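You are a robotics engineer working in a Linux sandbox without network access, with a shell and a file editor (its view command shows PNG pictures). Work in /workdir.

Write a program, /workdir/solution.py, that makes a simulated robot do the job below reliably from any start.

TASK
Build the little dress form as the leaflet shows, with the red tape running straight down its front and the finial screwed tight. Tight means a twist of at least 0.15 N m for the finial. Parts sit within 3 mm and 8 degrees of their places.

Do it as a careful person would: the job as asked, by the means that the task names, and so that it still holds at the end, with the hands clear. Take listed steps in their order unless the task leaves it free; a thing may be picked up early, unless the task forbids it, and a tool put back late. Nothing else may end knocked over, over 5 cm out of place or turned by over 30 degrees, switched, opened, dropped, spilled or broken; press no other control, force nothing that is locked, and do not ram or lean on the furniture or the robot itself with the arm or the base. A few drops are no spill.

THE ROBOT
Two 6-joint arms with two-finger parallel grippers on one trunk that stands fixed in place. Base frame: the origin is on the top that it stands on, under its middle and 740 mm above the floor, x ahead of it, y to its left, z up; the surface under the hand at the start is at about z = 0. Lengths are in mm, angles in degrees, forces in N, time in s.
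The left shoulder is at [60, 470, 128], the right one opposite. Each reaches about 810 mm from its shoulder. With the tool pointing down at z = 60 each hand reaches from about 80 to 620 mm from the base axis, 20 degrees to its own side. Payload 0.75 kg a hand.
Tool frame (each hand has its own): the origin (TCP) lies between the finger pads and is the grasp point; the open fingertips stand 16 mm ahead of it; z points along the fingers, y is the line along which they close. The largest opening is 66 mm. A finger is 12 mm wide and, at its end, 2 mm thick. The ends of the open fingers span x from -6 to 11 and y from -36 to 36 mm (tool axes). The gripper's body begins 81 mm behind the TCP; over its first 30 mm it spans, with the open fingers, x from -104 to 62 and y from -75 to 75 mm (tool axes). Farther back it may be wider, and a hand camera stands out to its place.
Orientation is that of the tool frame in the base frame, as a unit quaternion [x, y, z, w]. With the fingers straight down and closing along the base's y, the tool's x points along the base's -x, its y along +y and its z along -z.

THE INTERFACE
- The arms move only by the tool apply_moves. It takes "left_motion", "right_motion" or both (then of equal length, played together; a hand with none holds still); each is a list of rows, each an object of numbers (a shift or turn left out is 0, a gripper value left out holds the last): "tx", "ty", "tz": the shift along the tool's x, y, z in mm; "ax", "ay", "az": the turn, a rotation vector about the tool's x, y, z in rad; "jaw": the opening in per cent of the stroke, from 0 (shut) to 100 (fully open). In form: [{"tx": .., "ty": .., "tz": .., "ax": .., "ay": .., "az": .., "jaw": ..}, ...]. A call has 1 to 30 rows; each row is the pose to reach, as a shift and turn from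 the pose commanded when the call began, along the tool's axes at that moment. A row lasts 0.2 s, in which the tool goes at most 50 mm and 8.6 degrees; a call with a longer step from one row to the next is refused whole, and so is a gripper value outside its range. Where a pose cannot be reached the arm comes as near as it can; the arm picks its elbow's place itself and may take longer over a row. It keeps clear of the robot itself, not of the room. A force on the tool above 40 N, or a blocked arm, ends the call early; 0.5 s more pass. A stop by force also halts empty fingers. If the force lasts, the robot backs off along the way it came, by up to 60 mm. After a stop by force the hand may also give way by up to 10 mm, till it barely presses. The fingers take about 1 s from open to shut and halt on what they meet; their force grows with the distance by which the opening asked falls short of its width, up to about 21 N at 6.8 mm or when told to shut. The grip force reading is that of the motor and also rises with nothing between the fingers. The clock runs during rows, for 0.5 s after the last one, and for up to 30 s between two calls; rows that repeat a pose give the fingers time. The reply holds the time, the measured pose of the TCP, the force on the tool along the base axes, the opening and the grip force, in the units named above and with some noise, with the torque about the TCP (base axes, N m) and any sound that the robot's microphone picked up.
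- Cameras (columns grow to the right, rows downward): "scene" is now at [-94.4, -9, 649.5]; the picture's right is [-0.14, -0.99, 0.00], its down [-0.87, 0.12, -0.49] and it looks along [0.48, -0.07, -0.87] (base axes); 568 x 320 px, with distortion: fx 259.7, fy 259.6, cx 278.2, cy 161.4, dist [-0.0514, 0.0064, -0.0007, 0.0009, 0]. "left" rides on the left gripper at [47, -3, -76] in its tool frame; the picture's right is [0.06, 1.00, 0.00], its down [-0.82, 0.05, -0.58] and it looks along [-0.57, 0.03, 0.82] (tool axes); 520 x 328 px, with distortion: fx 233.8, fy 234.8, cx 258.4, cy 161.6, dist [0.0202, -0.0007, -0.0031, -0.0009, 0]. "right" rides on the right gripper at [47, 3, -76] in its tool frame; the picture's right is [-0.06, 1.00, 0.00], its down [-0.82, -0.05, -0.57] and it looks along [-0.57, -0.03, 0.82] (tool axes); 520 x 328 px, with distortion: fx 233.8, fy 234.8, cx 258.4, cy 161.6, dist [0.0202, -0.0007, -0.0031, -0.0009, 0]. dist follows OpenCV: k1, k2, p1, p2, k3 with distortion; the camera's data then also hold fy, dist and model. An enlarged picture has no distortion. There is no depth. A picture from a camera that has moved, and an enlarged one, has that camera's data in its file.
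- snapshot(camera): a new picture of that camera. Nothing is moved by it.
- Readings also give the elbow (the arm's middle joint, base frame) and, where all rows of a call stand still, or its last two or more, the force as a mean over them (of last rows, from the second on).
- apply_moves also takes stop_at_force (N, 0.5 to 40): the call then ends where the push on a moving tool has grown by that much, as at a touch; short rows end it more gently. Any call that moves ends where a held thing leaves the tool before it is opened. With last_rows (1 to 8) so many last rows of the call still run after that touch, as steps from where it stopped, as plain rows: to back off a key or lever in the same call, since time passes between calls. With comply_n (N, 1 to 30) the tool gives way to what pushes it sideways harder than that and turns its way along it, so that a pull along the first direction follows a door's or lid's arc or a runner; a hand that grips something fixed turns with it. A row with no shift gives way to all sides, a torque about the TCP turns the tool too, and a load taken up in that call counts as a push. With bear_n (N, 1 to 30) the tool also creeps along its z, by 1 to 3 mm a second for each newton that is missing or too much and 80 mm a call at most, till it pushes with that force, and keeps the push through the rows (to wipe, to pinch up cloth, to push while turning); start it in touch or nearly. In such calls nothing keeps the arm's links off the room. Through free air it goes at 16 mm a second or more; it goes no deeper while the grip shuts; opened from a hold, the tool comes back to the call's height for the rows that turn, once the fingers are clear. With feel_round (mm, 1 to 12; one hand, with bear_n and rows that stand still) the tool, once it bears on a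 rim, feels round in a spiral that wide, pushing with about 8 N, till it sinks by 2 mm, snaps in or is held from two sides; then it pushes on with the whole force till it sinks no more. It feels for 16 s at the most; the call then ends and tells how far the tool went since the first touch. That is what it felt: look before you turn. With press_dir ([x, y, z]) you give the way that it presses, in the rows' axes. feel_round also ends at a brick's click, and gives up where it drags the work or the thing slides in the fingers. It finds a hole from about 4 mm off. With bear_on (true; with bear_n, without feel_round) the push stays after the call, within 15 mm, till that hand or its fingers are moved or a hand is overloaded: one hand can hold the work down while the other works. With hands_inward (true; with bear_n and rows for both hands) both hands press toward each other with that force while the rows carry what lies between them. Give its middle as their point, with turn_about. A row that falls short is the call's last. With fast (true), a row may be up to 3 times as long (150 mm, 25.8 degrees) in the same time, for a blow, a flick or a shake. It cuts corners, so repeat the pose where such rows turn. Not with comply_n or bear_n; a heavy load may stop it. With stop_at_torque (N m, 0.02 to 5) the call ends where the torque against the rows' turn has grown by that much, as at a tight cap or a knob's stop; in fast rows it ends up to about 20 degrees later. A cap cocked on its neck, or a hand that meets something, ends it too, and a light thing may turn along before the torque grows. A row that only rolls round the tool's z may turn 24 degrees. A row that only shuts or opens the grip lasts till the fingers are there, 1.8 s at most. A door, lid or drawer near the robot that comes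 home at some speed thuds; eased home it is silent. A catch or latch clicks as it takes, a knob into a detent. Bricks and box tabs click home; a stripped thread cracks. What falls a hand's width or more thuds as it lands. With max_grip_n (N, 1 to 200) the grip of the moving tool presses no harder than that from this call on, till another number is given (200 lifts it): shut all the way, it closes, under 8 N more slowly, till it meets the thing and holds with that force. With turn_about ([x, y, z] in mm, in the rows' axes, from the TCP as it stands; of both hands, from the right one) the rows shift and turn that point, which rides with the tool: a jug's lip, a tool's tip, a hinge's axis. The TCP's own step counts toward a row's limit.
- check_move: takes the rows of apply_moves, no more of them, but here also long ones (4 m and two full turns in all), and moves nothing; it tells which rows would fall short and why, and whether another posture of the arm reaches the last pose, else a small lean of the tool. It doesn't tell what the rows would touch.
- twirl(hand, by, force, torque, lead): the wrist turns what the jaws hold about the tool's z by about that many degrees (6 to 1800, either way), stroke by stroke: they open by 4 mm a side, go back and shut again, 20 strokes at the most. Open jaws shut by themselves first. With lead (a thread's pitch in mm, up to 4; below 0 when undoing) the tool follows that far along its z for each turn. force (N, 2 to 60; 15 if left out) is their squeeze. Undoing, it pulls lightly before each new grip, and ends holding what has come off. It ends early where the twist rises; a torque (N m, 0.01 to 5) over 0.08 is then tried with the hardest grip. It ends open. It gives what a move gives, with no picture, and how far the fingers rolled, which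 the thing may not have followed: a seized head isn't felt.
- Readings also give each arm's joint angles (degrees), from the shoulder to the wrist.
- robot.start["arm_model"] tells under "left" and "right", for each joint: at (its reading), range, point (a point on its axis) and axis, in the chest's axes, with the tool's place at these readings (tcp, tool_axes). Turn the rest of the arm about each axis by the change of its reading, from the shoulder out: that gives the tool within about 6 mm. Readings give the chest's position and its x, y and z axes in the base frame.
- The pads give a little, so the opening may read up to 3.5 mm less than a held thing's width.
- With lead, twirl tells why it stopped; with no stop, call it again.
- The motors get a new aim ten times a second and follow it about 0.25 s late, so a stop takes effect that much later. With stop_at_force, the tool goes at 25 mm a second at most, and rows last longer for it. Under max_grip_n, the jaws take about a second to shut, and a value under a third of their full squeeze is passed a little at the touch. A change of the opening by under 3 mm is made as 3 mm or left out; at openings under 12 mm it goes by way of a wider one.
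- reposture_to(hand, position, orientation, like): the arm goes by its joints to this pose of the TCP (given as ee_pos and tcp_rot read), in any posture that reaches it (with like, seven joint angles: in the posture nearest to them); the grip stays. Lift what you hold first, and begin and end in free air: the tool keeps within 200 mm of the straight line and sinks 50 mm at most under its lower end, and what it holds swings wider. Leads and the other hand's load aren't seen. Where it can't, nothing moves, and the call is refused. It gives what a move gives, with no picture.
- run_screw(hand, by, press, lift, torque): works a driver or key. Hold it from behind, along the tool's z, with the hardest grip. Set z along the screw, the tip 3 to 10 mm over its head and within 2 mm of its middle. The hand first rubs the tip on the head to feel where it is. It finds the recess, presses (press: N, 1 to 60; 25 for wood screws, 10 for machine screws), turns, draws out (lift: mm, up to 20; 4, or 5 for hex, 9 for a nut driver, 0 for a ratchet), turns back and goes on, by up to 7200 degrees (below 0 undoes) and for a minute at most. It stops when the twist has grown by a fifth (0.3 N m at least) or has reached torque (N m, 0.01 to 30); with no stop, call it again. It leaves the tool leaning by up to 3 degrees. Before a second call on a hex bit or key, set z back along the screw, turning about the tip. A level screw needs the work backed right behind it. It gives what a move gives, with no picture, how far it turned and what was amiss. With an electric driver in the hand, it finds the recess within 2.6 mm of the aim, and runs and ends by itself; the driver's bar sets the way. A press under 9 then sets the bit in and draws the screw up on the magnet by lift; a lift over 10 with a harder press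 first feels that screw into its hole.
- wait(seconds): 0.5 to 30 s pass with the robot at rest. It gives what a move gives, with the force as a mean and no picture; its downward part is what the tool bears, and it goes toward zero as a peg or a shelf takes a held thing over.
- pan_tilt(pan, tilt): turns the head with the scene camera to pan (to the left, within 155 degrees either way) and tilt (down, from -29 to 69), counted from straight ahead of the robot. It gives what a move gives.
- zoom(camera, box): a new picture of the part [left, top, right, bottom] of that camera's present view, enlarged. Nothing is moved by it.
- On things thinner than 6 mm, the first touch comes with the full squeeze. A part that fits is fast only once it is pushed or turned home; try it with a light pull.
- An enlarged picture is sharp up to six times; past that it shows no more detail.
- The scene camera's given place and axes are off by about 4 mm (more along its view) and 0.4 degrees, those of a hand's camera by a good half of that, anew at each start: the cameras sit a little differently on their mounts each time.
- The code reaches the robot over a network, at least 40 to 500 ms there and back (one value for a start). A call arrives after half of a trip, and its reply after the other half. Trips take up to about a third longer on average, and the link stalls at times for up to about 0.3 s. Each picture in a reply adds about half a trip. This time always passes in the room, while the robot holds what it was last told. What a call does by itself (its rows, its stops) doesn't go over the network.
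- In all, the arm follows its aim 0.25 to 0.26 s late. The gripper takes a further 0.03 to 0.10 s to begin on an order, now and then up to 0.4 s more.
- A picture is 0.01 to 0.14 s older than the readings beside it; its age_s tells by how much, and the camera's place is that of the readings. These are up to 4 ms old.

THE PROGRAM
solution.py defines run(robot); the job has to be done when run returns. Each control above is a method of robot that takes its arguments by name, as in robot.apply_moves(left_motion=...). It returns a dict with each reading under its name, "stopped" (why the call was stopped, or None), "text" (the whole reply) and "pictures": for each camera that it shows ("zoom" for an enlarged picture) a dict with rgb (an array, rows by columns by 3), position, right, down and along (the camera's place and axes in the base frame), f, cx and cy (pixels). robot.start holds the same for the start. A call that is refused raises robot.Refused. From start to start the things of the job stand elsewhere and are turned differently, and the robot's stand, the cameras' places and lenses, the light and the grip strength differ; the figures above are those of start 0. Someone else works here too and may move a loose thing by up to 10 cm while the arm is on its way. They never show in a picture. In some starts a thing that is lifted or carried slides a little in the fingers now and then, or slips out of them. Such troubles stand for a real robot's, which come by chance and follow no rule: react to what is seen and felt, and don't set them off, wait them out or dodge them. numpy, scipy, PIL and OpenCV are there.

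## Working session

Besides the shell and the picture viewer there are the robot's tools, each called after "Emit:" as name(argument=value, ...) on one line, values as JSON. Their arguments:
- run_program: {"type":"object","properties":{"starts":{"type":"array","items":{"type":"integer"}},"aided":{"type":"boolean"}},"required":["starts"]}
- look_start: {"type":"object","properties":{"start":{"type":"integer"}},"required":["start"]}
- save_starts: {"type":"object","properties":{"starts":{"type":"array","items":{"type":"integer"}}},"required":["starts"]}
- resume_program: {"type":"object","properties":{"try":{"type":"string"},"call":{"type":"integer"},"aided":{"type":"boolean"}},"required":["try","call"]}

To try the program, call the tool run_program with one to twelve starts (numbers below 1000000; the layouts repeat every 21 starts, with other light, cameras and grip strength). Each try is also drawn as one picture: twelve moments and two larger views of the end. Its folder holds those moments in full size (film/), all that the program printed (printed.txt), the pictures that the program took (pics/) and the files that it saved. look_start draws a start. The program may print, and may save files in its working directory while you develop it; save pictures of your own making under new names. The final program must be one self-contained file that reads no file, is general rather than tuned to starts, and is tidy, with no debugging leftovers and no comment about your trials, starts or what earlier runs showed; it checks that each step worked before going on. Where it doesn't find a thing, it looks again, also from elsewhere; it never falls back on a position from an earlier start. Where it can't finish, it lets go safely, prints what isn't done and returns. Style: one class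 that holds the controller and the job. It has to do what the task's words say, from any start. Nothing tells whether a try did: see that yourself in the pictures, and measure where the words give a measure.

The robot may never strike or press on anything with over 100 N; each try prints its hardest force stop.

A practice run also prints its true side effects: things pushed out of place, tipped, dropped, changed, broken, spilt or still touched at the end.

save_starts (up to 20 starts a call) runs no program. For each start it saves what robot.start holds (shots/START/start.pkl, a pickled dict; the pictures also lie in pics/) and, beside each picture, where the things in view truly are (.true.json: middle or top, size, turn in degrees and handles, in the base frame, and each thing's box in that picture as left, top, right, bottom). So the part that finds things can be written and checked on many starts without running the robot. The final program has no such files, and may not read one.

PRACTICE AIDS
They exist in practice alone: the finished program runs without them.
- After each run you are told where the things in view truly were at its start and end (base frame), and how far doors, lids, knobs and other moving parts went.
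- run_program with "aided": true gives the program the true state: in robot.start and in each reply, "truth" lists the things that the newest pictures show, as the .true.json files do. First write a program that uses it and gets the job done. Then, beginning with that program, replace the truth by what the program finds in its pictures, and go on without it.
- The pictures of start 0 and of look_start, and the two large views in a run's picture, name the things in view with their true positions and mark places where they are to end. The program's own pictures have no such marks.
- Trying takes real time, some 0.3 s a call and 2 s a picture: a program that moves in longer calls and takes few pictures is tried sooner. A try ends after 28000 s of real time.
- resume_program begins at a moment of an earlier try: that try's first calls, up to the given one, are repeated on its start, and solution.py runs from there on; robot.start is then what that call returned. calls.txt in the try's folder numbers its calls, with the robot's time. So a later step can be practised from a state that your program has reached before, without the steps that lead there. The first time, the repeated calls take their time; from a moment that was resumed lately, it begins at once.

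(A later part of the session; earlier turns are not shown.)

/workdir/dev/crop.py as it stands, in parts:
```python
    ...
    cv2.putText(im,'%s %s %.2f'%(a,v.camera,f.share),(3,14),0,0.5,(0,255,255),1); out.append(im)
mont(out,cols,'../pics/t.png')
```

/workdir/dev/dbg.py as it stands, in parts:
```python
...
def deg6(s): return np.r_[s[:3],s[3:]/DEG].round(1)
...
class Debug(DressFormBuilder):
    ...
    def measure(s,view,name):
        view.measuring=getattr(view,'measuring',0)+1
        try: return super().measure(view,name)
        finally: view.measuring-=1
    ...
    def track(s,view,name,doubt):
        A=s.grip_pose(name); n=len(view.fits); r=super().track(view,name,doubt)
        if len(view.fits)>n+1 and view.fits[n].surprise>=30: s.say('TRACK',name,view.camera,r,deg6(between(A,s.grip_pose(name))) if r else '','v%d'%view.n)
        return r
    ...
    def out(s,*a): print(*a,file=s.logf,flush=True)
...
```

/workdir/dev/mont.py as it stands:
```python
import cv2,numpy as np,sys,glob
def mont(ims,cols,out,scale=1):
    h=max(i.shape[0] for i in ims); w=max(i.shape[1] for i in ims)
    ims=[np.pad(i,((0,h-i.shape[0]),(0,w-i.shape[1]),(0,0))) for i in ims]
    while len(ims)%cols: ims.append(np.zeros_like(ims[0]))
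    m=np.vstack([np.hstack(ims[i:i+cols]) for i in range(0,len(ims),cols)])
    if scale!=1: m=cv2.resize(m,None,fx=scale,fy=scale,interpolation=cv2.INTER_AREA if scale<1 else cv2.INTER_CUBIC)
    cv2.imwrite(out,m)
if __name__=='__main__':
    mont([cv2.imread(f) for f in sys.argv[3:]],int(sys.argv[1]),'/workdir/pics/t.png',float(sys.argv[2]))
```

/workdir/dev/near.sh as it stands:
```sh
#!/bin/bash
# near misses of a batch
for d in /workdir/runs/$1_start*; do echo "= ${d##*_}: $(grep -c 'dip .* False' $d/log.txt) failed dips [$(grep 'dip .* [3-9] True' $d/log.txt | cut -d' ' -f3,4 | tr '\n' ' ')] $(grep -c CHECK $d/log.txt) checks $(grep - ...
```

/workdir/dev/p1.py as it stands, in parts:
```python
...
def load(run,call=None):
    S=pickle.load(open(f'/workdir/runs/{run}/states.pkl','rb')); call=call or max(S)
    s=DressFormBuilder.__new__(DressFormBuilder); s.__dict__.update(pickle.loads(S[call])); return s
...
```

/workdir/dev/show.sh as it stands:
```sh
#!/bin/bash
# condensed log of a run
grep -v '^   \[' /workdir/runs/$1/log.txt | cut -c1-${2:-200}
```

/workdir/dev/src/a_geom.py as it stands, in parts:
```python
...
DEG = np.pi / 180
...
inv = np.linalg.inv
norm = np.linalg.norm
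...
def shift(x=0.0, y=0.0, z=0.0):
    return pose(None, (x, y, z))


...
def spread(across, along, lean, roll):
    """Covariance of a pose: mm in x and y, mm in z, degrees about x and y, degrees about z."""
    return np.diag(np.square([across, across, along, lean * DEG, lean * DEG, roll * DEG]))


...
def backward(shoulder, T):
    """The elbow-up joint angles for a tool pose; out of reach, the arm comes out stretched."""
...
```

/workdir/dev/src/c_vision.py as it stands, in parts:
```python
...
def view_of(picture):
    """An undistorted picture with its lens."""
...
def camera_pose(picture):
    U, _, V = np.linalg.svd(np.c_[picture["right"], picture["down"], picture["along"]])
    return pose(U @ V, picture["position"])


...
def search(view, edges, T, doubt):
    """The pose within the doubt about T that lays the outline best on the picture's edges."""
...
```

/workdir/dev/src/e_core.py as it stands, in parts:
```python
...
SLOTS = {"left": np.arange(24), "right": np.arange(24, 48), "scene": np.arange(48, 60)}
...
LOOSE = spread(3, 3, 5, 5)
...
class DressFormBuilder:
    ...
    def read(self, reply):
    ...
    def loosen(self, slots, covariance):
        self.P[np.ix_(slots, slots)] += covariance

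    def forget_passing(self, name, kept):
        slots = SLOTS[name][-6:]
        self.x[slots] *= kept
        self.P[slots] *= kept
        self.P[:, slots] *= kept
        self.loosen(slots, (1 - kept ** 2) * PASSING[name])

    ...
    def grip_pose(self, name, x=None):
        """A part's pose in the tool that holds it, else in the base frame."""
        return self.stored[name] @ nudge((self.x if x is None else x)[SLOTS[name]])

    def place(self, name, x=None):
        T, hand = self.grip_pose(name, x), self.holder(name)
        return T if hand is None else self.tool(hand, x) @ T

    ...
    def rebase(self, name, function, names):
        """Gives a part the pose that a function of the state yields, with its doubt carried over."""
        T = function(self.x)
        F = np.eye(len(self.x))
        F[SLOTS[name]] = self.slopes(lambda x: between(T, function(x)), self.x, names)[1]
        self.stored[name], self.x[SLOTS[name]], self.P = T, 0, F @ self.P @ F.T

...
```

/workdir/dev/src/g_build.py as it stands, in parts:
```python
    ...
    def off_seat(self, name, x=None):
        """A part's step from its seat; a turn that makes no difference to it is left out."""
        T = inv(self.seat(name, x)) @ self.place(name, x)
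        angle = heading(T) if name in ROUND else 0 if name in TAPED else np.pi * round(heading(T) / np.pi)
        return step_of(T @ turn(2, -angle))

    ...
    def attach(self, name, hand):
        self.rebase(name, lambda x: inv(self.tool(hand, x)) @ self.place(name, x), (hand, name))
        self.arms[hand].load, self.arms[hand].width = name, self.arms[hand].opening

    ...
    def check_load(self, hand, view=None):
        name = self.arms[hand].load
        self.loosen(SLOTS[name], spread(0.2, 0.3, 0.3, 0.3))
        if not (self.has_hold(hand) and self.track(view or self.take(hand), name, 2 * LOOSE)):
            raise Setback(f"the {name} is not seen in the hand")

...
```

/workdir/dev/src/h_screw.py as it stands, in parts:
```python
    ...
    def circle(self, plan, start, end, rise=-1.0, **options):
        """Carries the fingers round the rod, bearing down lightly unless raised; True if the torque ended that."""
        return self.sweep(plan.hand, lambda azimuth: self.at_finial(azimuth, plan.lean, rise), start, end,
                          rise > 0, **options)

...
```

Emit:
run_program(starts=[110,113,115,117,118,119,120,123], aided=true)

```text
start 110: the program ran to its end; ended at 1337 s after 852 calls; force stops 0; side effects: none; picture: runs/052_start110/film.png
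truly, at the start (base frame, mm): turned column middle [321.0, 204.0, 32.0], turned 141.0 degrees; hem plate middle [19.0, -140.0, 14.0], turned 166.0 degrees; hip section middle [196.0, 198.0, 30.0], turned -171.0 degrees; waist section middle [252.0, -397.0, 26.0], turned -32.0 degrees; bust section middle [330.0, 53.0, 25.0], turned 30.0 degrees; shoulder section middle [190.0, -286.0, 33.0], turned 61.0 degrees; neck piece middle [25.0, -338.0, 9.0], turned -142.0 degrees; neck cap middle [116.0, 222.0, 5.0], turned 92.0 degrees; finial middle [100.0, 119.0, 15.0], turned -141.0 degrees; leaflet middle [505.0, 184.0, 133.0], turned -87.0 degrees; iron foot middle [180.0, -50.0, 17.0], turned -90.0 degrees
truly, at the end (base frame, mm): turned column middle [180.0, -50.0, 54.0], turned 92.0 degrees; hem plate middle [180.0, -50.0, 88.0], turned -85.0 degrees; hip section middle [182.0, -50.0, 120.0], turned -88.0 degrees; waist section middle [180.0, -50.0, 164.0], turned -90.0 degrees; bust section middle [177.0, -50.0, 202.0], turned -91.0 degrees; shoulder section middle [179.0, -50.0, 249.0], turned -90.0 degrees; neck piece middle [180.0, -50.0, 256.0], turned 64.0 degrees; neck cap middle [180.0, -50.0, 269.0], turned 93.0 degrees; finial middle [180.0, -50.0, 288.0], turned -145.0 degrees; leaflet middle [505.0, 184.0, 133.0], turned -87.0 degrees
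The dress form is built, its finial tightened with 0.23 N m.

start 113: the program ran to its end; ended at 2082 s after 1373 calls; force stops 0; side effects: none; picture: runs/052_start113/film.png
truly, at the start (base frame, mm): turned column middle [156.0, 282.0, 32.0], turned 134.0 degrees; hem plate middle [39.0, -305.0, 14.0], turned -56.0 degrees; hip section middle [333.0, 61.0, 30.0], turned 169.0 degrees; waist section middle [142.0, -201.0, 26.0], turned 124.0 degrees; bust section middle [273.0, 188.0, 25.0], turned -99.0 degrees; shoulder section middle [342.0, -396.0, 33.0], turned 112.0 degrees; neck piece middle [307.0, -145.0, 9.0], turned -41.0 degrees; neck cap middle [3.0, 249.0, 5.0], turned 60.0 degrees; finial middle [175.0, 119.0, 15.0], turned -148.0 degrees; iron foot middle [180.0, -50.0, 17.0], turned -90.0 degrees; leaflet middle [509.0, 116.0, 133.0], turned -88.0 degrees
truly, at the end (base frame, mm): turned column middle [180.0, -50.0, 54.0], turned 92.0 degrees; hem plate middle [180.0, -50.0, 88.0], turned 93.0 degrees; hip section middle [182.0, -50.0, 120.0], turned -89.0 degrees; waist section middle [180.0, -50.0, 164.0], turned -91.0 degrees; bust section middle [177.0, -51.0, 202.0], turned -91.0 degrees; shoulder section middle [179.0, -51.0, 249.0], turned -89.0 degrees; neck piece middle [180.0, -50.0, 256.0], turned 140.0 degrees; neck cap middle [179.0, -50.0, 269.0], turned 118.0 degrees; finial middle [179.0, -51.0, 288.0], turned -92.0 degrees
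The dress form is built, its finial tightened with 0.21 N m.

start 115: the program ran to its end; ended at 1113 s after 630 calls; force stops 0; side effects: none; picture: runs/052_start115/film.png
truly, at the start (base frame, mm): turned column middle [280.0, 226.0, 32.0], turned 126.0 degrees; hem plate middle [123.0, -326.0, 14.0], turned -44.0 degrees; hip section middle [150.0, 295.0, 30.0], turned 4.0 degrees; waist section middle [59.0, -122.0, 26.0], turned 134.0 degrees; bust section middle [184.0, 190.0, 25.0], turned -109.0 degrees; shoulder section middle [273.0, -76.0, 33.0], turned -99.0 degrees; neck piece middle [169.0, -107.0, 9.0], turned -99.0 degrees; neck cap middle [44.0, 318.0, 5.0], turned -66.0 degrees; finial middle [265.0, 418.0, 15.0], turned -86.0 degrees; leaflet middle [446.0, 210.0, 133.0], turned -84.0 degrees
truly, at the end (base frame, mm): turned column middle [180.0, 50.0, 54.0], turned 92.0 degrees; hem plate middle [180.0, 51.0, 88.0], turned -87.0 degrees; hip section middle [182.0, 51.0, 120.0], turned -89.0 degrees; waist section middle [181.0, 51.0, 164.0], turned -92.0 degrees; bust section middle [177.0, 51.0, 202.0], turned -92.0 degrees; shoulder section middle [179.0, 51.0, 249.0], turned -90.0 degrees; neck piece middle [180.0, 51.0, 256.0], turned -158.0 degrees; neck cap middle [180.0, 52.0, 269.0], turned 160.0 degrees; finial middle [180.0, 51.0, 288.0], turned -117.0 degrees; leaflet middle [446.0, 210.0, 133.0], turned -84.0 degrees
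The dress form is built, its finial tightened with 0.21 N m.

start 117: the program ran to its end; ended at 1177 s after 633 calls; force stops 0; side effects: none; picture: runs/052_start117/film.png
truly, at the start (base frame, mm): turned column middle [137.0, 330.0, 32.0], turned -140.0 degrees; hem plate middle [174.0, -370.0, 14.0], turned -1.0 degrees; hip section middle [134.0, 186.0, 30.0], turned -16.0 degrees; waist section middle [65.0, -285.0, 26.0], turned -147.0 degrees; bust section middle [202.0, 96.0, 25.0], turned 162.0 degrees; shoulder section middle [236.0, -223.0, 33.0], turned -134.0 degrees; neck piece middle [66.0, -128.0, 9.0], turned 13.0 degrees; neck cap middle [10.0, 113.0, 5.0], turned -137.0 degrees; finial middle [43.0, 290.0, 15.0], turned -40.0 degrees; leaflet middle [489.0, 156.0, 133.0], turned -89.0 degrees
truly, at the end (base frame, mm): turned column middle [180.0, -50.0, 54.0], turned 92.0 degrees; hem plate middle [180.0, -50.0, 88.0], turned -85.0 degrees; hip section middle [182.0, -50.0, 120.0], turned -88.0 degrees; waist section middle [180.0, -50.0, 164.0], turned -90.0 degrees; bust section middle [177.0, -50.0, 202.0], turned -91.0 degrees; shoulder section middle [180.0, -49.0, 249.0], turned -90.0 degrees; neck piece middle [181.0, -49.0, 256.0], turned -95.0 degrees; neck cap middle [179.0, -49.0, 269.0], turned -52.0 degrees; finial middle [180.0, -49.0, 288.0], turned -151.0 degrees
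The dress form is built, its finial tightened with 0.23 N m.

start 118: the program ran to its end; ended at 1105 s after 618 calls; force stops 0; side effects: none; picture: runs/052_start118/film.png
truly, at the start (base frame, mm): turned column middle [260.0, 275.0, 32.0], turned 3.0 degrees; hem plate middle [259.0, -257.0, 14.0], turned -80.0 degrees; hip section middle [63.0, 290.0, 30.0], turned 84.0 degrees; waist section middle [109.0, -318.0, 26.0], turned -100.0 degrees; bust section middle [287.0, 143.0, 25.0], turned -63.0 degrees; shoulder section middle [243.0, -427.0, 33.0], turned 95.0 degrees; neck piece middle [374.0, -54.0, 9.0], turned -148.0 degrees; neck cap middle [247.0, 390.0, 5.0], turned 32.0 degrees; finial middle [111.0, 121.0, 15.0], turned 37.0 degrees; leaflet middle [498.0, 211.0, 133.0], turned -88.0 degrees
truly, at the end (base frame, mm): turned column middle [180.0, -50.0, 54.0], turned -88.0 degrees; hem plate middle [180.0, -50.0, 88.0], turned 95.0 degrees; hip section middle [182.0, -50.0, 120.0], turned -87.0 degrees; waist section middle [181.0, -50.0, 164.0], turned -89.0 degrees; bust section middle [177.0, -49.0, 202.0], turned -90.0 degrees; shoulder section middle [179.0, -49.0, 249.0], turned -91.0 degrees; neck piece middle [180.0, -50.0, 256.0], turned 14.0 degrees; neck cap middle [181.0, -50.0, 269.0], turned 120.0 degrees; finial middle [180.0, -49.0, 288.0], turned 72.0 degrees; leaflet middle [498.0, 211.0, 133.0], turned -88.0 degrees
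The dress form is built, its finial tightened with 0.27 N m.

start 119: the program ran to its end; ended at 1338 s after 729 calls; force stops 0; side effects: none; picture: runs/052_start119/film.png
truly, at the start (base frame, mm): turned column middle [31.0, 308.0, 32.0], turned -26.0 degrees; hem plate middle [255.0, -285.0, 14.0], turned 138.0 degrees; hip section middle [43.0, 167.0, 30.0], turned 37.0 degrees; waist section middle [18.0, -229.0, 26.0], turned 21.0 degrees; bust section middle [326.0, -149.0, 25.0], turned -179.0 degrees; shoulder section middle [364.0, -294.0, 33.0], turned -83.0 degrees; neck piece middle [64.0, -81.0, 9.0], turned 53.0 degrees; neck cap middle [236.0, 140.0, 5.0], turned -170.0 degrees; finial middle [181.0, 285.0, 15.0], turned 78.0 degrees; iron foot middle [180.0, -50.0, 17.0], turned -90.0 degrees; leaflet middle [469.0, 173.0, 133.0], turned -99.0 degrees
truly, at the end (base frame, mm): turned column middle [180.0, -50.0, 54.0], turned 90.0 degrees; hem plate middle [179.0, -50.0, 88.0], turned 91.0 degrees; hip section middle [181.0, -50.0, 120.0], turned -92.0 degrees; waist section middle [180.0, -50.0, 164.0], turned -94.0 degrees; bust section middle [176.0, -49.0, 202.0], turned -92.0 degrees; shoulder section middle [178.0, -50.0, 249.0], turned -90.0 degrees; neck piece middle [178.0, -49.0, 256.0], turned -38.0 degrees; neck cap middle [179.0, -50.0, 269.0], turned -35.0 degrees; finial middle [179.0, -50.0, 288.0], turned -38.0 degrees; leaflet middle [469.0, 173.0, 133.0], turned -99.0 degrees
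The dress form is built, its finial tightened with 0.25 N m.

start 120: the program ran to its end; ended at 2543 s after 1311 calls; force stops 0; side effects: none; picture: runs/052_start120/film.png
truly, at the start (base frame, mm): turned column middle [223.0, 371.0, 32.0], turned 23.0 degrees; hem plate middle [38.0, -244.0, 14.0], turned 33.0 degrees; hip section middle [245.0, 220.0, 30.0], turned -57.0 degrees; waist section middle [289.0, -121.0, 26.0], turned -94.0 degrees; bust section middle [15.0, 285.0, 25.0], turned -3.0 degrees; shoulder section middle [31.0, -109.0, 33.0], turned -131.0 degrees; neck piece middle [277.0, 26.0, 9.0], turned 40.0 degrees; neck cap middle [246.0, 472.0, 5.0], turned -164.0 degrees; finial middle [97.0, 277.0, 15.0], turned -108.0 degrees; leaflet middle [470.0, 237.0, 133.0], turned -89.0 degrees
truly, at the end (base frame, mm): turned column middle [180.0, 50.0, 54.0], turned 90.0 degrees; hem plate middle [180.0, 50.0, 88.0], turned 90.0 degrees; hip section middle [182.0, 51.0, 120.0], turned -90.0 degrees; waist section middle [289.0, -121.0, 26.0], turned -94.0 degrees; bust section middle [15.0, 285.0, 25.0], turned -3.0 degrees; shoulder section middle [31.0, -109.0, 33.0], turned -131.0 degrees; neck piece middle [277.0, 26.0, 9.0], turned 40.0 degrees; neck cap middle [246.0, 472.0, 5.0], turned -164.0 degrees; finial middle [97.0, 277.0, 15.0], turned -108.0 degrees; leaflet middle [470.0, 237.0, 133.0], turned -89.0 degrees
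Gave up (not found: column, hem, hip). Not done: not built in: column, hem, hip, waist, bust, shoulder, neck, cap, finial.

start 123: the program ran to its end; ended at 1023 s after 614 calls; force stops 0; side effects: none; picture: runs/052_start123/film.png
truly, at the start (base frame, mm): turned column middle [32.0, 162.0, 32.0], turned -170.0 degrees; hem plate middle [73.0, -240.0, 14.0], turned -74.0 degrees; hip section middle [297.0, 178.0, 30.0], turned 77.0 degrees; waist section middle [343.0, -238.0, 26.0], turned 155.0 degrees; bust section middle [126.0, 80.0, 25.0], turned 118.0 degrees; shoulder section middle [196.0, -450.0, 33.0], turned -70.0 degrees; neck piece middle [226.0, -214.0, 9.0], turned 167.0 degrees; neck cap middle [248.0, 265.0, 5.0], turned 39.0 degrees; finial middle [84.0, 184.0, 15.0], turned 79.0 degrees; iron foot middle [180.0, -50.0, 17.0], turned -90.0 degrees; leaflet middle [497.0, 163.0, 133.0], turned -86.0 degrees
truly, at the end (base frame, mm): turned column middle [180.0, -50.0, 54.0], turned 92.0 degrees; hem plate middle [180.0, -50.0, 88.0], turned 95.0 degrees; hip section middle [182.0, -50.0, 120.0], turned -88.0 degrees; waist section middle [180.0, -50.0, 164.0], turned -90.0 degrees; bust section middle [177.0, -50.0, 202.0], turned -91.0 degrees; shoulder section middle [179.0, -50.0, 249.0], turned -90.0 degrees; neck piece middle [180.0, -50.0, 256.0], turned -118.0 degrees; neck cap middle [179.0, -50.0, 269.0], turned -37.0 degrees; finial middle [180.0, -50.0, 288.0], turned 55.0 degrees; leaflet middle [497.0, 163.0, 133.0], turned -86.0 degrees
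The dress form is built, its finial tightened with 0.24 N m.
```

```bash
cd /workdir/dev; ./near.sh 052 8; ./show.sh 052_start120 170 | grep -v identify | sed -n 12,60p
```

```text
= start110: 1 failed dips [] 1 checks END [] [0.23] [
= start113: 0 failed dips [] 1 checks END [] [0.21] [
[194] SETBACK the waist is not where it was
[212] SETBACK the waist is not where it was
[1126] SETBACK the finial does not get tight
= start115: 2 failed dips [] 0 checks END [] [0.21] [
[250] SETBACK the bust is not where it was
= start117: 0 failed dips [] 0 checks END [] [0.23] [
[561] SETBACK the top of the form is not where it was
= start118: 0 failed dips [] 0 checks END [] [0.27] [
= start119: 0 failed dips [] 2 checks END [] [0.25] [
= start120: 0 failed dips [] 0 checks END ['not built in: column, hem, hip, waist, bust,
[152] STOP stopped in row 6 (left hand): the held thing left the tool; the commanded pose is now the measured 
[152] SETBACK the left arm did not get through: stopped in row 6 (left hand): the held thing left the tool; th
[343] SETBACK not found: column, hem, hip
[544] SETBACK not found: column, hem, hip
[733] SETBACK not found: column, hem, hip
[916] SETBACK not found: column, hem, hip
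[1107] SETBACK not found: column, hem, hip
[1300] SETBACK not found: column, hem, hip
= start123: 0 failed dips [] 0 checks END [] [0.24] [
[18] tape shoulder seen 
[18] adopt shoulder [  21.3 -113.9   33.  -130.8    0.1] ([31.0, -109.0, 33.0], -131.0, 0)
[21] adopt foot [170.7  45.7  16.5  89.8   0. ] (None, None, None)
[56] grip column left 0.2 66 0 q [-33. -26. 146.  -1.  57. 122.]
[69] held [-0.4 -0.1  0.3 -0.   0.3 -0.4] 11.0
[89] dip column 0 True [ 1.   0.1 -0.1  0.1  0.6  0.2] [2.6, -4.1, 13.1]
[95] set True [-0.1  0.3 -0.1  0.1 -0.2  0.3] [172.6  48.2  53.6  89.9   0.3] ([180.0, 50.0, 54.0], 90.0, 0)
[97] grip hem right 0.7 66 0 q [ 95. -10. 142.   0.  48.  60.]
[110] held [ 0.5  0.2  0.2 -0.   0.2  0. ] 11.0
[129] dip hem 0 True [ 1.  -0.6  0.  -0.2  1.1  0.3] [3.0, 10.6, 5.5]
[135] set True [ 0.6 -0.3 -0.  -0.   0.   0.1] [172.6  47.2  87.6  90.    0.2] ([179.0, 50.0, 88.0], 89.0, 0)
[137] grip hip left 0.2 66 0 q [-55.  -1. 124.  -1.  54.   0.]
[150] held [ 1.1 -0.1 -0.2 -0.4 -0.3  1. ] 11.0
[152] STOP stopped in row 6 (left hand): the held thing left the tool; the commanded pose is now the measured one
[152] SETBACK the left arm did not get through: stopped in row 6 (left hand): the held thing left the tool; the commanded pose is now the measured one ['travel', 'run_joi
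[166] TRACK hem scene False  v60
[167] TRACK column scene False  v61
[171] seek v64 column:0.49/0.9 column:0.49/0.9 column:0.41/0.9 column:0.37/1.0
[185] seek v77 column:0.41/0.9 column:0.38/0.9 column:0.37/0.9 column:0.36/0.9
[199] seek v90 column:0.47/0.9 column:0.39/1.0 column:0.38/1.0 column:0.37/0.9
[209] seek v99 column:0.32/0.9 column:0.26/0.8 column:0.24/0.9 column:0.24/0.9
[218] seek v107 column:0.39/0.9 column:0.35/0.9 column:0.31/0.9 column:0.31/0.9
[234] seek v121 column:0.42/0.8 column:0.39/0.8 column:0.37/0.8 column:0.34/0.8
[245] seek v130 column:0.29/0.7 column:0.28/0.6 column:0.28/1.0 column:0.27/0.7
[254] seek v137 column:0.31/1.0 column:0.30/1.0 column:0.29/1.0 column:0.29/1.0
[277] seek v157 column:0.41/0.8 column:0.38/0.8 column:0.36/0.8 column:0.31/0.9
[282] seek v161 column:0.02/0.3
[289] seek v166 column:0.32/0.6 column:0.32/0.6 column:0.29/0.6 column:0.27/1.0
[301] seek v177 
[307] seek v182 
[319] seek v190 column:0.32/1.0 column:0.32/1.0 column:0.31/1.0 column:0.30/0.6
[337] seek v204 
[343] SETBACK not found: column, hem, hip ['build', 'step', 'step', 'survey']
[354] TRACK foot scene True [-0.2 -0.5  0.1 -0.3 -0.3  0.6] v218
[357] seek v220 column:0.50/0.9 column:0.48/0.9 column:0.47/0.9 column:0.46/0.9
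[371] seek v233 column:0.25/0.4 column:0.20/1.0 column:0.20/0.9 column:0.19/1.0
[382] seek v243 column:0.42/1.0 column:0.41/0.9 column:0.39/0.9 column:0.37/0.9
[390] seek v250 column:0.50/0.9 column:0.47/0.9 column:0.46/0.9 column:0.46/0.9
[398] seek v257 column:0.60/0.9 column:0.59/0.9 column:0.59/0.9 column:0.32/0.9
[412] seek v269 column:0.35/0.8 column:0.34/0.8 column:0.34/0.8 column:0.31/0.8
[425] seek v280 column:0.40/0.7 column:0.37/0.7 column:0.35/0.7 column:0.28/0.7
[438] seek v291 column:0.22/0.8 column:0.20/0.8 column:0.20/0.8 column:0.16/0.9
[450] seek v302 column:0.40/0.8 column:0.38/0.8 column:0.32/0.8 column:0.31/0.8
[464] seek v314 column:0.17/0.8 column:0.17/0.8 column:0.17/0.8 column:0.16/1.0
[476] seek v325 column:0.32/0.8 column:0.28/0.8 column:0.25/0.7 column:0.23/0.9
[489] seek v336 column:0.43/0.7 column:0.38/0.6 column:0.36/0.7 column:0.32/0.6
[500] seek v346 
[525] seek v366 
[544] SETBACK not found: column, hem, hip ['build', 'step', 'step', 'survey']
```

```bash
cd /workdir/dev; grep -E '^ *\[(15[0-9]|16[0-9]|17[0-5])\]' ../runs/052_start120/log.txt | cut -c1-150; cd ../runs/052_start120; python3 ../../dev/mont.py 3 0.45 v05[12].jpg v060.jpg v061.jpg v064.jpg v157.jpg
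```

```text
   [150] v 52 left hip hip:0.89/91/1
[150] held [ 1.1 -0.1 -0.2 -0.4 -0.3  1. ] 11.0
[152] STOP stopped in row 6 (left hand): the held thing left the tool; the commanded pose is now the measured one
[152] SETBACK the left arm did not get through: stopped in row 6 (left hand): the held thing left the tool; the commanded pose is now the measured one
   [159] v 53 scene recover foot:0.87/194/0
   [160] v 54 scene recover waist:0.91/158/2
   [161] v 55 scene recover neck:0.61/46/1
   [162] v 56 scene recover cap:0.92/71/4
   [163] v 57 scene recover finial:0.81/79/3
   [164] v 58 scene recover bust:0.93/172/1
   [165] v 59 scene recover shoulder:0.85/114/2
   [166] v 60 scene recover hem:0.41/88/inf hem:0.45/98/inf
[166] TRACK hem scene False  v60
   [167] v 61 scene recover column:0.24/42/inf column:0.38/70/inf
[167] TRACK column scene False  v61
   [168] v 62 scene recover foot:0.57/214/1
   [170] v 63 scene recover 
   [171] v 64 scene recover 
[171] seek v64 column:0.49/0.9 column:0.49/0.9 column:0.41/0.9 column:0.37/1.0
   [172] v 65 scene recover 
   [173] v 66 scene recover 
[173] identify v66 [ -57. -222.] hip:0.27/-0.1 hip:0.25/-0.1 hip:0.25/-0.1 hip:0.25/-0.1
   [174] v 67 scene recover 
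[174] identify v67 [244.  68.] hip:0.57/-0.3 hip:0.55/-0.3 hip:0.55/-0.3 hip:0.55/-1.0
   [175] v 68 scene recover 
[175] identify v68 [ 65. 487.] 
```

View /workdir/pics/t.png

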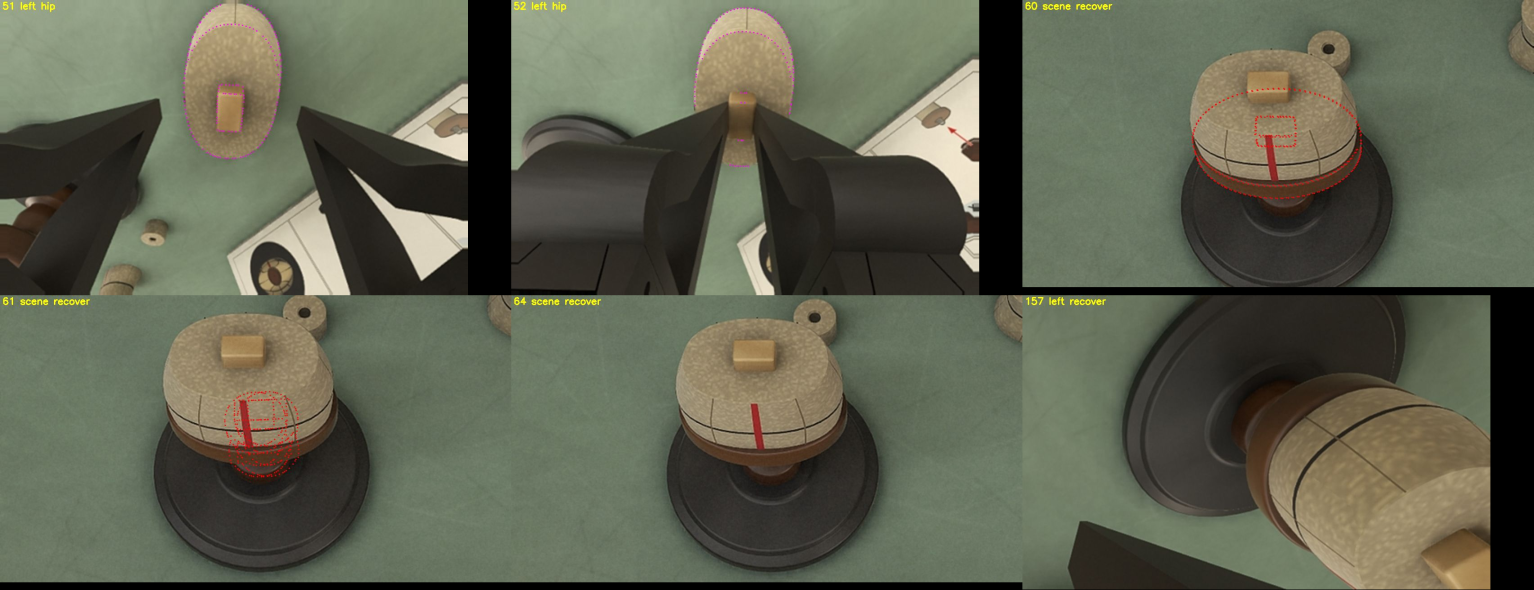

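```bash
cd /workdir/dev; ./show.sh 052_start113 130 | grep -E 'plan|snug|wrench|SETB|dip finial' | head -24; ./show.sh 052_start113 130 | grep -E 'pinch' | cut -c1-60 | sed -n '1~4p'; grep -E '^ *\[(18[89]|19[0-9]|20[0-9]|21[0-2])\]' ../runs/052_start113/log.txt | grep waist | cut -c1-150; echo; grep -E '^ *\[(55[5-9]|56[0-2])\]' ../runs/052_start117/log.txt | cut -c1-200; cat e20.py; ls
```

```text
[194] SETBACK the waist is not where it was ['advance', 'pick', 'pick', 'keep_in_sight']
[212] SETBACK the waist is not where it was ['advance', 'pick', 'pick', 'keep_in_sight']
[516] dip finial 0 True [-0.4 -0.4  6.   0.4  1.4  0. ] [2.3, 7.4, 10.3]
[523] plan right 15 -288 165
[542] snug 78 4.7
[591] wrench [-0.02  0.02  0.01 -0.    0.02  0.03  0.01  0.01  0.03 -0.01  0.04  0.01  0.01] 25.2
[608] snug 76 4.0
[659] wrench [ 0.03  0.02  0.03  0.02  0.01  0.04  0.02  0.03  0.02 -0.    0.04  0.04  0.01] 25.4
[667] snug 66 4.1
[715] wrench [0.02 0.06 0.03 0.03 0.04 0.01 0.03 0.04 0.05 0.03 0.01 0.02 0.02] 25.1
[724] snug 77 3.9
[773] wrench [-0.01  0.01  0.    0.02  0.02  0.02  0.04  0.04  0.07  0.02  0.04  0.06  0.04] 25.1
[806] snug 77 2.3
[857] wrench [0.01 0.03 0.02 0.   0.02 0.04 0.02 0.02 0.04 0.04 0.05 0.   0.02] 25.2
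[873] snug 79 1.7
[922] wrench [-0.    0.02  0.02  0.03  0.03  0.01  0.    0.02 -0.02  0.03  0.03  0.04  0.04] 25.4
[931] snug 80 1.8
[981] wrench [ 0.   -0.01  0.01  0.03  0.01  0.05 -0.    0.03  0.04  0.02  0.04  0.02  0.02] 25.3
[990] snug 78 1.6
[1041] wrench [ 0.02  0.01  0.02  0.    0.01  0.02 -0.    0.02  0.    0.05  0.03  0.01  0.01] 25.3
[1075] snug 72 -0.0
[1123] wrench [ 0.01  0.06 -0.01  0.01  0.03  0.02  0.02  0.02 -0.01  0.    0.05  0.05  0.01] 25.4
[1126] SETBACK the finial does not get tight ['step', 'step', 'tighten', 'tighten']
[1134] plan right 15 -288 165
[533] pinch 25.4 33.1 [ 0.5 -0.   5.5 -3.8] ('-90.0 89.0 88.
[607] pinch 25.1 33.2 [  0.1  -0.1   4.  -15.3] ('-90.0 88.0
[723] pinch 25.2 32.9 [  0.1   0.3   4.  -15.2] ('-90.0 88.0
[796] pinch 25.4 33.2 [  0.2   0.    2.8 -15.5] ('-90.0 88.0
[872] pinch 25.3 33.2 [  0.1   0.2   1.7 -15.3] ('-90.0 88.0
[989] pinch 25.4 32.8 [ -0.    0.4   1.6 -15.8] ('-90.0 88.0
[1065] pinch 25.3 32.5 [  0.1   0.3   0.4 -16. ] ('-90.0 88.
[1193] pinch 25.4 33.0 [ -0.   -0.2   0.  -15.7] ('-90.0 88.
[1310] pinch 25.2 32.6 [  0.    0.5  -0.4 -15.8] ('-90.0 88.
[190] grip waist right 0.3 66 0 q [ 71.  -4. 129.  -0.  57. 123.]
   [192] v 60 right waist waist:0.88/110/2
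   [194] v 61 right waist waist:0.03/4/inf waist:0.05/8/inf
[194] TRACK waist right False  v61
[194] SETBACK the waist is not where it was ['advance', 'pick', 'pick', 'keep_in_sight']
   [206] v 70 scene recover waist:0.72/115/0
[206] tape waist inferred 
[206] adopt waist [157.1 -41.4 158.3 -97.9  65.5] ([217.0, -227.0, 26.0], 127.0, 0)
[206] seek v70 waist:0.67/0.4 waist:0.62/0.9 waist:0.49/0.9 waist:0.48/0.2
[208] grip waist left 5.7 66 30 q [-93.  16.  86.  37.  64. -99.]
   [210] v 72 left waist waist:0.36/43/inf waist:0.55/60/23
[210] TRACK waist left True [ -6.9 -11.9  -0.4   5.3  -5.6  -6.5] v72
   [212] v 73 left waist waist:0.19/33/inf waist:0.39/54/inf
[212] TRACK waist left False  v73
[212] SETBACK the waist is not where it was ['advance', 'pick', 'pick', 'keep_in_sight']

[555] snug 21 0.0
   [560] v 133 right screw shoulder:0.76/36/20 cap:0.35/17/inf finial:0.39/54/inf finial:0.38/53/inf
[560] TRACK finial right False  v133
   [561] v 134 scene screw shoulder:0.28/24/inf neck:0.44/19/inf cap:0.92/52/20
[561] SETBACK the top of the form is not where it was ['pinch', 'pinch', 'watch_top', 'watch_top']
def work(s):
    s.clear_view(); s.find_front(); s.survey()
    for h in HANDS: s.calibrate(h)
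    rng=np.random.default_rng(int(abs(s.robot.start['left_ee_pos'][0])*10))
    for name in rng.permutation(PARTS[1:])[:6]:
        name=str(name); s.tag='drop '+name; s.say('=====',name)
        try:
            s.survey(); s.pick(name,s.choose_grip(name,False)); h=s.holder(name); grip=inv(s.grip_pose(name))
            for T in s.table_poses(name,h,grip)*5:
                T=shift(z=rng.uniform(25,50))@T@nudge([0,0,0,*(rng.uniform(35,60)*DEG*spin(2,rng.uniform(0,7))[0])])@grip; q=s.posture(h,T)
                if within_limits(q,4*DEG) and s.room(h,q,s.things(),load=s.load_of(h))>5: break
            s.travel(h,q); s.let_go(h); s.set_jaws(h,66); s.forget(name); s.recover(keep_load=False)
        except Setback: s.recover(keep_load=False); continue
        s.say('dropped',s.told(name))
        for k in range(5):
            try:
                s.save(); s.survey()
                if upright(s.place(name)): s.say('UP',name,k,s.told(name)); break
                s.pick(name,s.choose_grip(name,False)); s.put_down(s.holder(name),False)
            except Setback as e:
                s.recover(keep_load=False)
                if 'no hand' in str(e): break
                if 'not found' in str(e): return
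base.py
c1.py
c2.py
crop.py
dbg.py
dbg_old3.py
e1.py
e10.py
e11.py
e12.py
e13.py
e14.py
e15.py
e16.py
e17.py
e18.py
e19.py
e2.py
e20.py
e21.py
e22.py
e3.py
e4.py
e5.py
e6.py
e7.py
e8.py
e9.py
ed.py
f1.py
f2.py
final.sh
k1.py
k2.py
k3.py
kin.pkl
last.sh
lib.py
m1.py
m10.py
m11.py
m12.py
m13.py
m2.py
m3.py
m4.py
m5.py
m6.py
m7.py
m8.py
m9.py
mk.sh
mont.py
near.sh
o1.txt
o2.txt
p1.py
p10.py
p2.py
p3.py
p4.py
p5.py
p6.py
p7.py
p8.py
p9.py
params.pkl
r1.py
s1.py
s2.py
s3.py
s4.py
sh1.py
sh2.py
shapes2.pkl
show.sh
smoke.py
src
src_old1
src_old2
src_old3
src_old4
src_old5
st.py
start_prof.py
state.py
t1.py
vis0.py
```

```bash
cd /workdir/dev; cat p1.py lib.py; cat ../runs/051_start110/pics/368_right.json; cd ../runs/052_start113; python3 ../../dev/mont.py 3 0.45 v070.jpg v072.jpg v073.jpg; cd /workdir/dev; python3 - <<'E'
from lib import *
import glob,re
for d in sorted(glob.glob('../runs/05[02]_start*')):
    mv=pickle.load(open(d+'/moves.pkl','rb')); by={m.call:m for m in mv}
    L=open(d+'/log.txt').read(); out=[]
    for m in re.finditer(r'\[(\d+)\] snug (\S+) (\S+)',L):
        w=re.search(r'wrench \[([^\]]*)\]',L[m.end():]); pk=max(map(float,w.group(1).split()))
        out.append('%s%s/%s/%.2f'%('T' if pk>0.1 else 'f',m.group(2),m.group(3),by[int(m.group(1))].moment[2]))
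    print(d[-8:],*out)
E
```

```text
from lib import *
def load(run,call=None):
    S=pickle.load(open(f'/workdir/runs/{run}/states.pkl','rb')); call=call or max(S)
    s=DressFormBuilder.__new__(DressFormBuilder); s.__dict__.update(pickle.loads(S[call])); return s
if __name__=='__main__':
    s=load('045_start11',380); name='cap'; T=s.place(name); print(T[:3,3],s.arms['left'].shoulder,s.pedestal('left',s.x)[:3,3],s.x[:6]/DEG)
    pr=s.things(but=(name,)); res=[]
    for az in range(0,360,15):
      for lean in range(-40,41,10):
        tool=shift(*T[:3,3])@shift(z=GRIP_HEIGHT[name] + 4.7 * abs(np.sin(lean * DEG)))@ tool_turn(az * DEG, lean * DEG) @ shift(*-TIP)
        poses = tool, tool @ shift(z=-25), tool @ shift(z=-60), shift(z=25) @ tool
        for hand in HANDS:
            run=np.array([s.posture(hand,P) for P in poses])
            lim=min((run-LOWEST).min(),(HIGHEST-run).min())/DEG
            if lim>-3:
                b=s.balls(hand,run,46); g=gaps(b,pr)
                res.append((lim,hand,az,lean,(run[[0,2]]/DEG).round().tolist(),s.room(hand,run,pr,46,table=15).round(),g.min(1).round(),g.argmin(1)))
    for r in sorted(res,key=lambda r:-min(r[0]*2,r[5].min()))[:14]: print(round(r[0],1),*r[1:])
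import glob,pickle,time,sys,os
exec(''.join(open(f).read() for f in sorted(glob.glob('/workdir/dev/src/[a-y]_*.py')))+open('/workdir/dev/dbg.py').read())
def tpose(truth,name):
    t=truth.get(TRUE_NAME[name])
    return t and shift(t['centre'][0],t['centre'][1],0)@turn(2,t.get('yaw',-90)*DEG)@shift(0,OY.get(name,0),0)
{"position": [176.5, -46.0, 403.2], "right": [0.7119, 0.702, -0.0207], "down": [0.6843, -0.6867, 0.2452], "along": [0.1579, -0.1887, -0.9693], "f": 233.8, "cx": 258.4, "cy": 161.6, "fy": 234.8, "dist": [0.0202, -0.0007, -0.0031, -0.0009, 0], "model": "radial", "age_s": 0.015}_start11 T9/0.2/0.04
_start17 f69/4.5/-0.09 T62/0.0/0.04
_start21 T43/0.0/-0.06
_start24 T-17/0.1/0.09
_start29 f66/1.2/-0.07 f75/0.9/-0.04 T66/-0.0/-0.05
_start33 T59/0.0/0.11
_start37 f75/1.8/-0.02 T75/0.0/-0.01
_start38 f67/0.6/-0.06 T44/0.0/0.03
_start40 T3/0.0/0.05
0_start8 T-59/0.0/0.00
start110 f81/5.0/-0.02 f76/4.9/-0.01 f82/4.0/-0.04 f74/2.5/-0.04 T32/0.0/-0.01
start113 f78/4.7/-0.10 f76/4.0/-0.06 f66/4.1/-0.08 f77/3.9/-0.06 f77/2.3/-0.06 f79/1.7/-0.07 f80/1.8/-0.08 f78/1.6/-0.07 f72/-0.0/-0.05 f79/0.0/-0.09 f68/0.0/-0.07 T35/0.0/-0.11
start115 T-7/0.1/0.04
start117 T21/0.0/0.03
start118 T21/0.0/0.04
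start119 f82/5.0/0.00 f68/4.7/-0.13 T-83/-0.0/0.30
start120
start123 T12/0.0/0.08
```

View /workdir/pics/t.png

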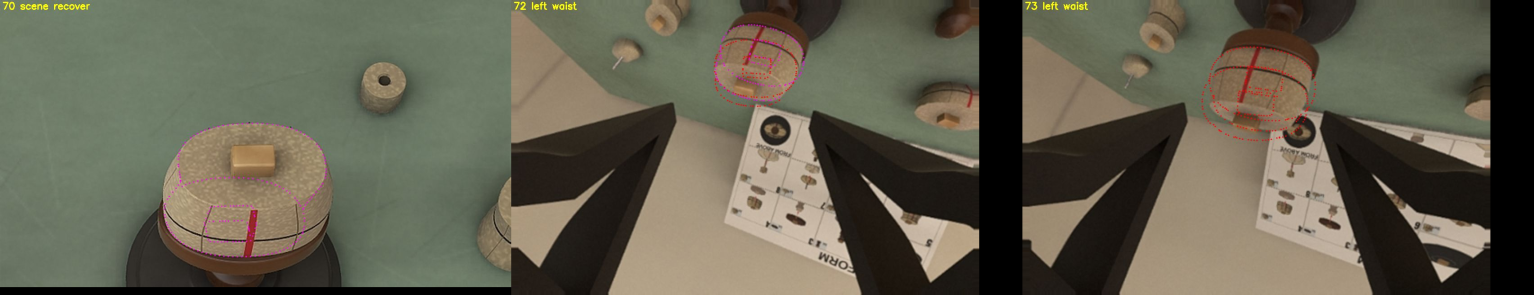

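```bash
cd /workdir/dev; grep -E 'neck' ../runs/052_start110/log.txt | grep -E 'grip|dip| neck neck|zoom|scene neck' | cut -c1-200 | head -16; cat > p11.py <<'E'
from p1 import *
import json
S=pickle.load(open('/workdir/runs/052_start110/states.pkl','rb'))
call=[c for c in S if len(pickle.loads(S[c])['stack'])==7][0]
s=load('052_start110',call); hand='right'; arm=s.arms[hand]
def get(n):
    f=glob.glob('/workdir/runs/051_start110/pics/%03d_*.png'%n)[0]; p=json.load(open(f[:-3]+'json')); p['rgb']=cv2.imread(f)[:,:,::-1].copy()
    v=view_of(p); v.camera='scene' if 'zoom' in f else hand; v.fits=[]; v.measuring=1
    if v.camera=='scene': s.head=camera_pose(p); s.forget_passing('scene',0.5)
    else:
        q=backward(arm.shoulder,camera_pose(p)@inv(arm.mount)); s.forget_passing(hand,np.exp(-norm(q-arm.q)/(60*DEG))); arm.q=q
    return v
s.arms['left'].q=s.arms['left'].parked
ims=[]
def rep(n,v):
    G=s.grip_pose('neck'); sl=SLOTS['neck']
    print(n,v.camera,'axis in hand',(G[:3,2]/DEG)[:2].round(1),G[:3,3].round(1),'sd',(np.sqrt(np.diag(s.P)[sl[3:5]])/DEG).round(1),'off',deg6(s.off_seat('neck')),[(round(f.share,2),f.count) for f in v.fits if f.name=='neck'])
    f=[f for f in v.fits if f.name=='neck'][-1]; c=f.at.mean(0); k=150/np.ptp(f.at,axis=0).max()*1.4
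    im=cv2.warpAffine(np.ascontiguousarray(v.rgb[:,:,::-1]),np.array([[k,0,150-k*c[0]],[0,k,150-k*c[1]]]),(300,300),flags=cv2.INTER_CUBIC)
    for p in f.at: cv2.circle(im,tuple(int(x) for x in ((p-c)*k+150)*16),16,(255,0,255),-1,cv2.LINE_AA,4)
    ims.append(im)
for n in (352,354,356):
    v=get(n); s.track(v,'neck',LOOSE)
arm.opening=25; v=get(363)
s.rebase('neck',lambda x:shift(z=25)@s.place('neck',x),('neck',)); s.attach('neck',hand); s.loosen(SLOTS['neck'],spread(1.5,1.5,1.5,2)); print((s.grip_pose('neck')[:3,2]/DEG)[:2])
s.check_load(hand,v); rep(363,v)
for a in (368,371,374,386,397,408,426,437):
    v=get(a); s.check_load(hand,v); [s.measure(v,o) for o in s.stack[::-1]]; rep(a,v)
    v=get(a+1); [s.track(v,o,spread(1,0.2,0.5,2)) for o in s.stack[:-4:-1]]; s.track(v,'neck',spread(1.5,1.5,2,2)); rep(a+1,v)
from mont import mont
mont(ims[:10],5,'../pics/t.png')
E
python3 p11.py
```

```text
[326] grip neck right 3.7 66 20 q [104.  -9. 147.   0.  62.  -2.]
   [329] v 92 right neck neck:1.00/50/1
   [331] v 93 right neck neck:0.97/63/2
   [333] v 94 right neck neck:1.00/74/2
   [342] v 95 right neck neck:0.92/49/5
   [345] v 96 right neck neck:0.62/32/3 shoulder:0.97/31/1 foot:0.78/20/3
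   [346] v 97 scene neck shoulder:0.85/117/6 bust:0.88/28/2 neck:0.91/58/5
   [348] v 98 right neck neck:0.58/26/3 shoulder:0.95/36/1
   [349] v 99 scene neck shoulder:0.84/101/2 bust:0.94/30/1 neck:0.92/58/2
   [370] v 100 right neck neck:0.94/32/2
[370] dip neck 0 True [ 0.7 -0.4 -0.1 -0.1 -1.2  0. ] [5.2, 9.8, 7.4]
   [376] v 101 right neck neck:0.87/45/1 shoulder:0.95/88/5 bust:1.00/23/0
[19.75 -0.31]
363 right axis in hand [20.5  0.2] [ 1.3  0.2 20.6] sd [1.4 1.4] off [ 290.1 -154.5 -223.4    0.4    0.8    0. ] [(0.86, 42)]
368 right axis in hand [21.4  0.3] [ 1.1  0.3 20.3] sd [1.4 1.4] off [ 0.9  0.2 48.6  1.2 -0.8 -0. ] [(0.64, 27)]
369 scene axis in hand [21.9 -2. ] [ 1.4  1.  19.7] sd [0.6 0.8] off [ 0.3  0.8 50.   3.3  0.7 -0. ] [(0.9, 55)]
371 right axis in hand [33.4 -4.6] [-2.9  1.6 18.7] sd [1.7 1.7] off [ 1.6  3.9 38.3 11.5 -6.5 -0.6] [(0.54, 26), (0.72, 33)]
372 scene axis in hand [31.2 -8.3] [-2.5  2.7 19.7] sd [0.9 1.1] off [ 0.2  4.2 37.2 12.4 -2.2 -0.7] [(0.59, 37)]
374 right axis in hand [31.2 -8.4] [-2.3  2.3 19.5] sd [0.9 1. ] off [ 2.7 -0.1 37.3  1.  -1.5 -0. ] [(0.83, 41)]
375 scene axis in hand [25.2 -6.7] [-1.8  3.  19.7] sd [0.9 1.2] off [ 1.8  0.  37.2 -5.2  2.3 -0.1] [(0.52, 32), (0.79, 43)]
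386 right axis in hand [25.3 -6.8] [ 0.1  1.8 18.9] sd [0.9 1.2] off [-0.4 -0.3 40.5 -4.4  1.8 -0.1] [(0.86, 39)]
387 scene axis in hand [24.2 -6. ] [ 0.4  1.6 19. ] sd [0.6 0.9] off [-0.5 -0.7 40.6 -5.8  2.1 -0.2] [(0.86, 50)]
397 right axis in hand [24.1 -5.9] [ 0.5  1.6 19. ] sd [0.7 0.9] off [ 0.6 -1.7 37.6 -5.9  1.7 -0.2] [(0.85, 38)]
398 scene axis in hand [23.7 -5.5] [ 0.6  1.5 18.9] sd [0.6 0.8] off [ 0.6 -1.8 37.8 -6.5  1.7 -0.2] [(0.9, 47)]
408 right axis in hand [23.6 -5.4] [ 0.7  1.5 18.9] sd [0.6 0.8] off [-0.7 -1.4 39.6 -6.1  2.  -0.2] [(0.9, 39)]
409 scene axis in hand [23.3 -5.2] [ 0.8  1.4 18.9] sd [0.5 0.7] off [-0.7 -1.5 39.7 -6.5  2.1 -0.2] [(0.9, 49)]
426 right axis in hand [23.3 -5.2] [ 0.8  1.4 18.9] sd [0.6 0.7] off [ 0.7 -2.6 41.3 -6.   2.2 -0.2] [(0.88, 40)]
427 scene axis in hand [23.1 -5. ] [ 0.8  1.3 18.9] sd [0.5 0.6] off [ 0.7 -2.7 41.4 -6.2  2.3 -0.2] [(0.91, 53)]
437 right axis in hand [23.1 -5. ] [ 0.8  1.3 18.9] sd [0.5 0.7] off [-0.  -2.9 39.1 -6.3  1.7 -0.2] [(0.92, 42)]
438 scene axis in hand [22.9 -5. ] [ 0.9  1.3 18.8] sd [0.5 0.6] off [-0.  -2.9 39.3 -6.4  1.8 -0.2] [(0.91, 50)]
```

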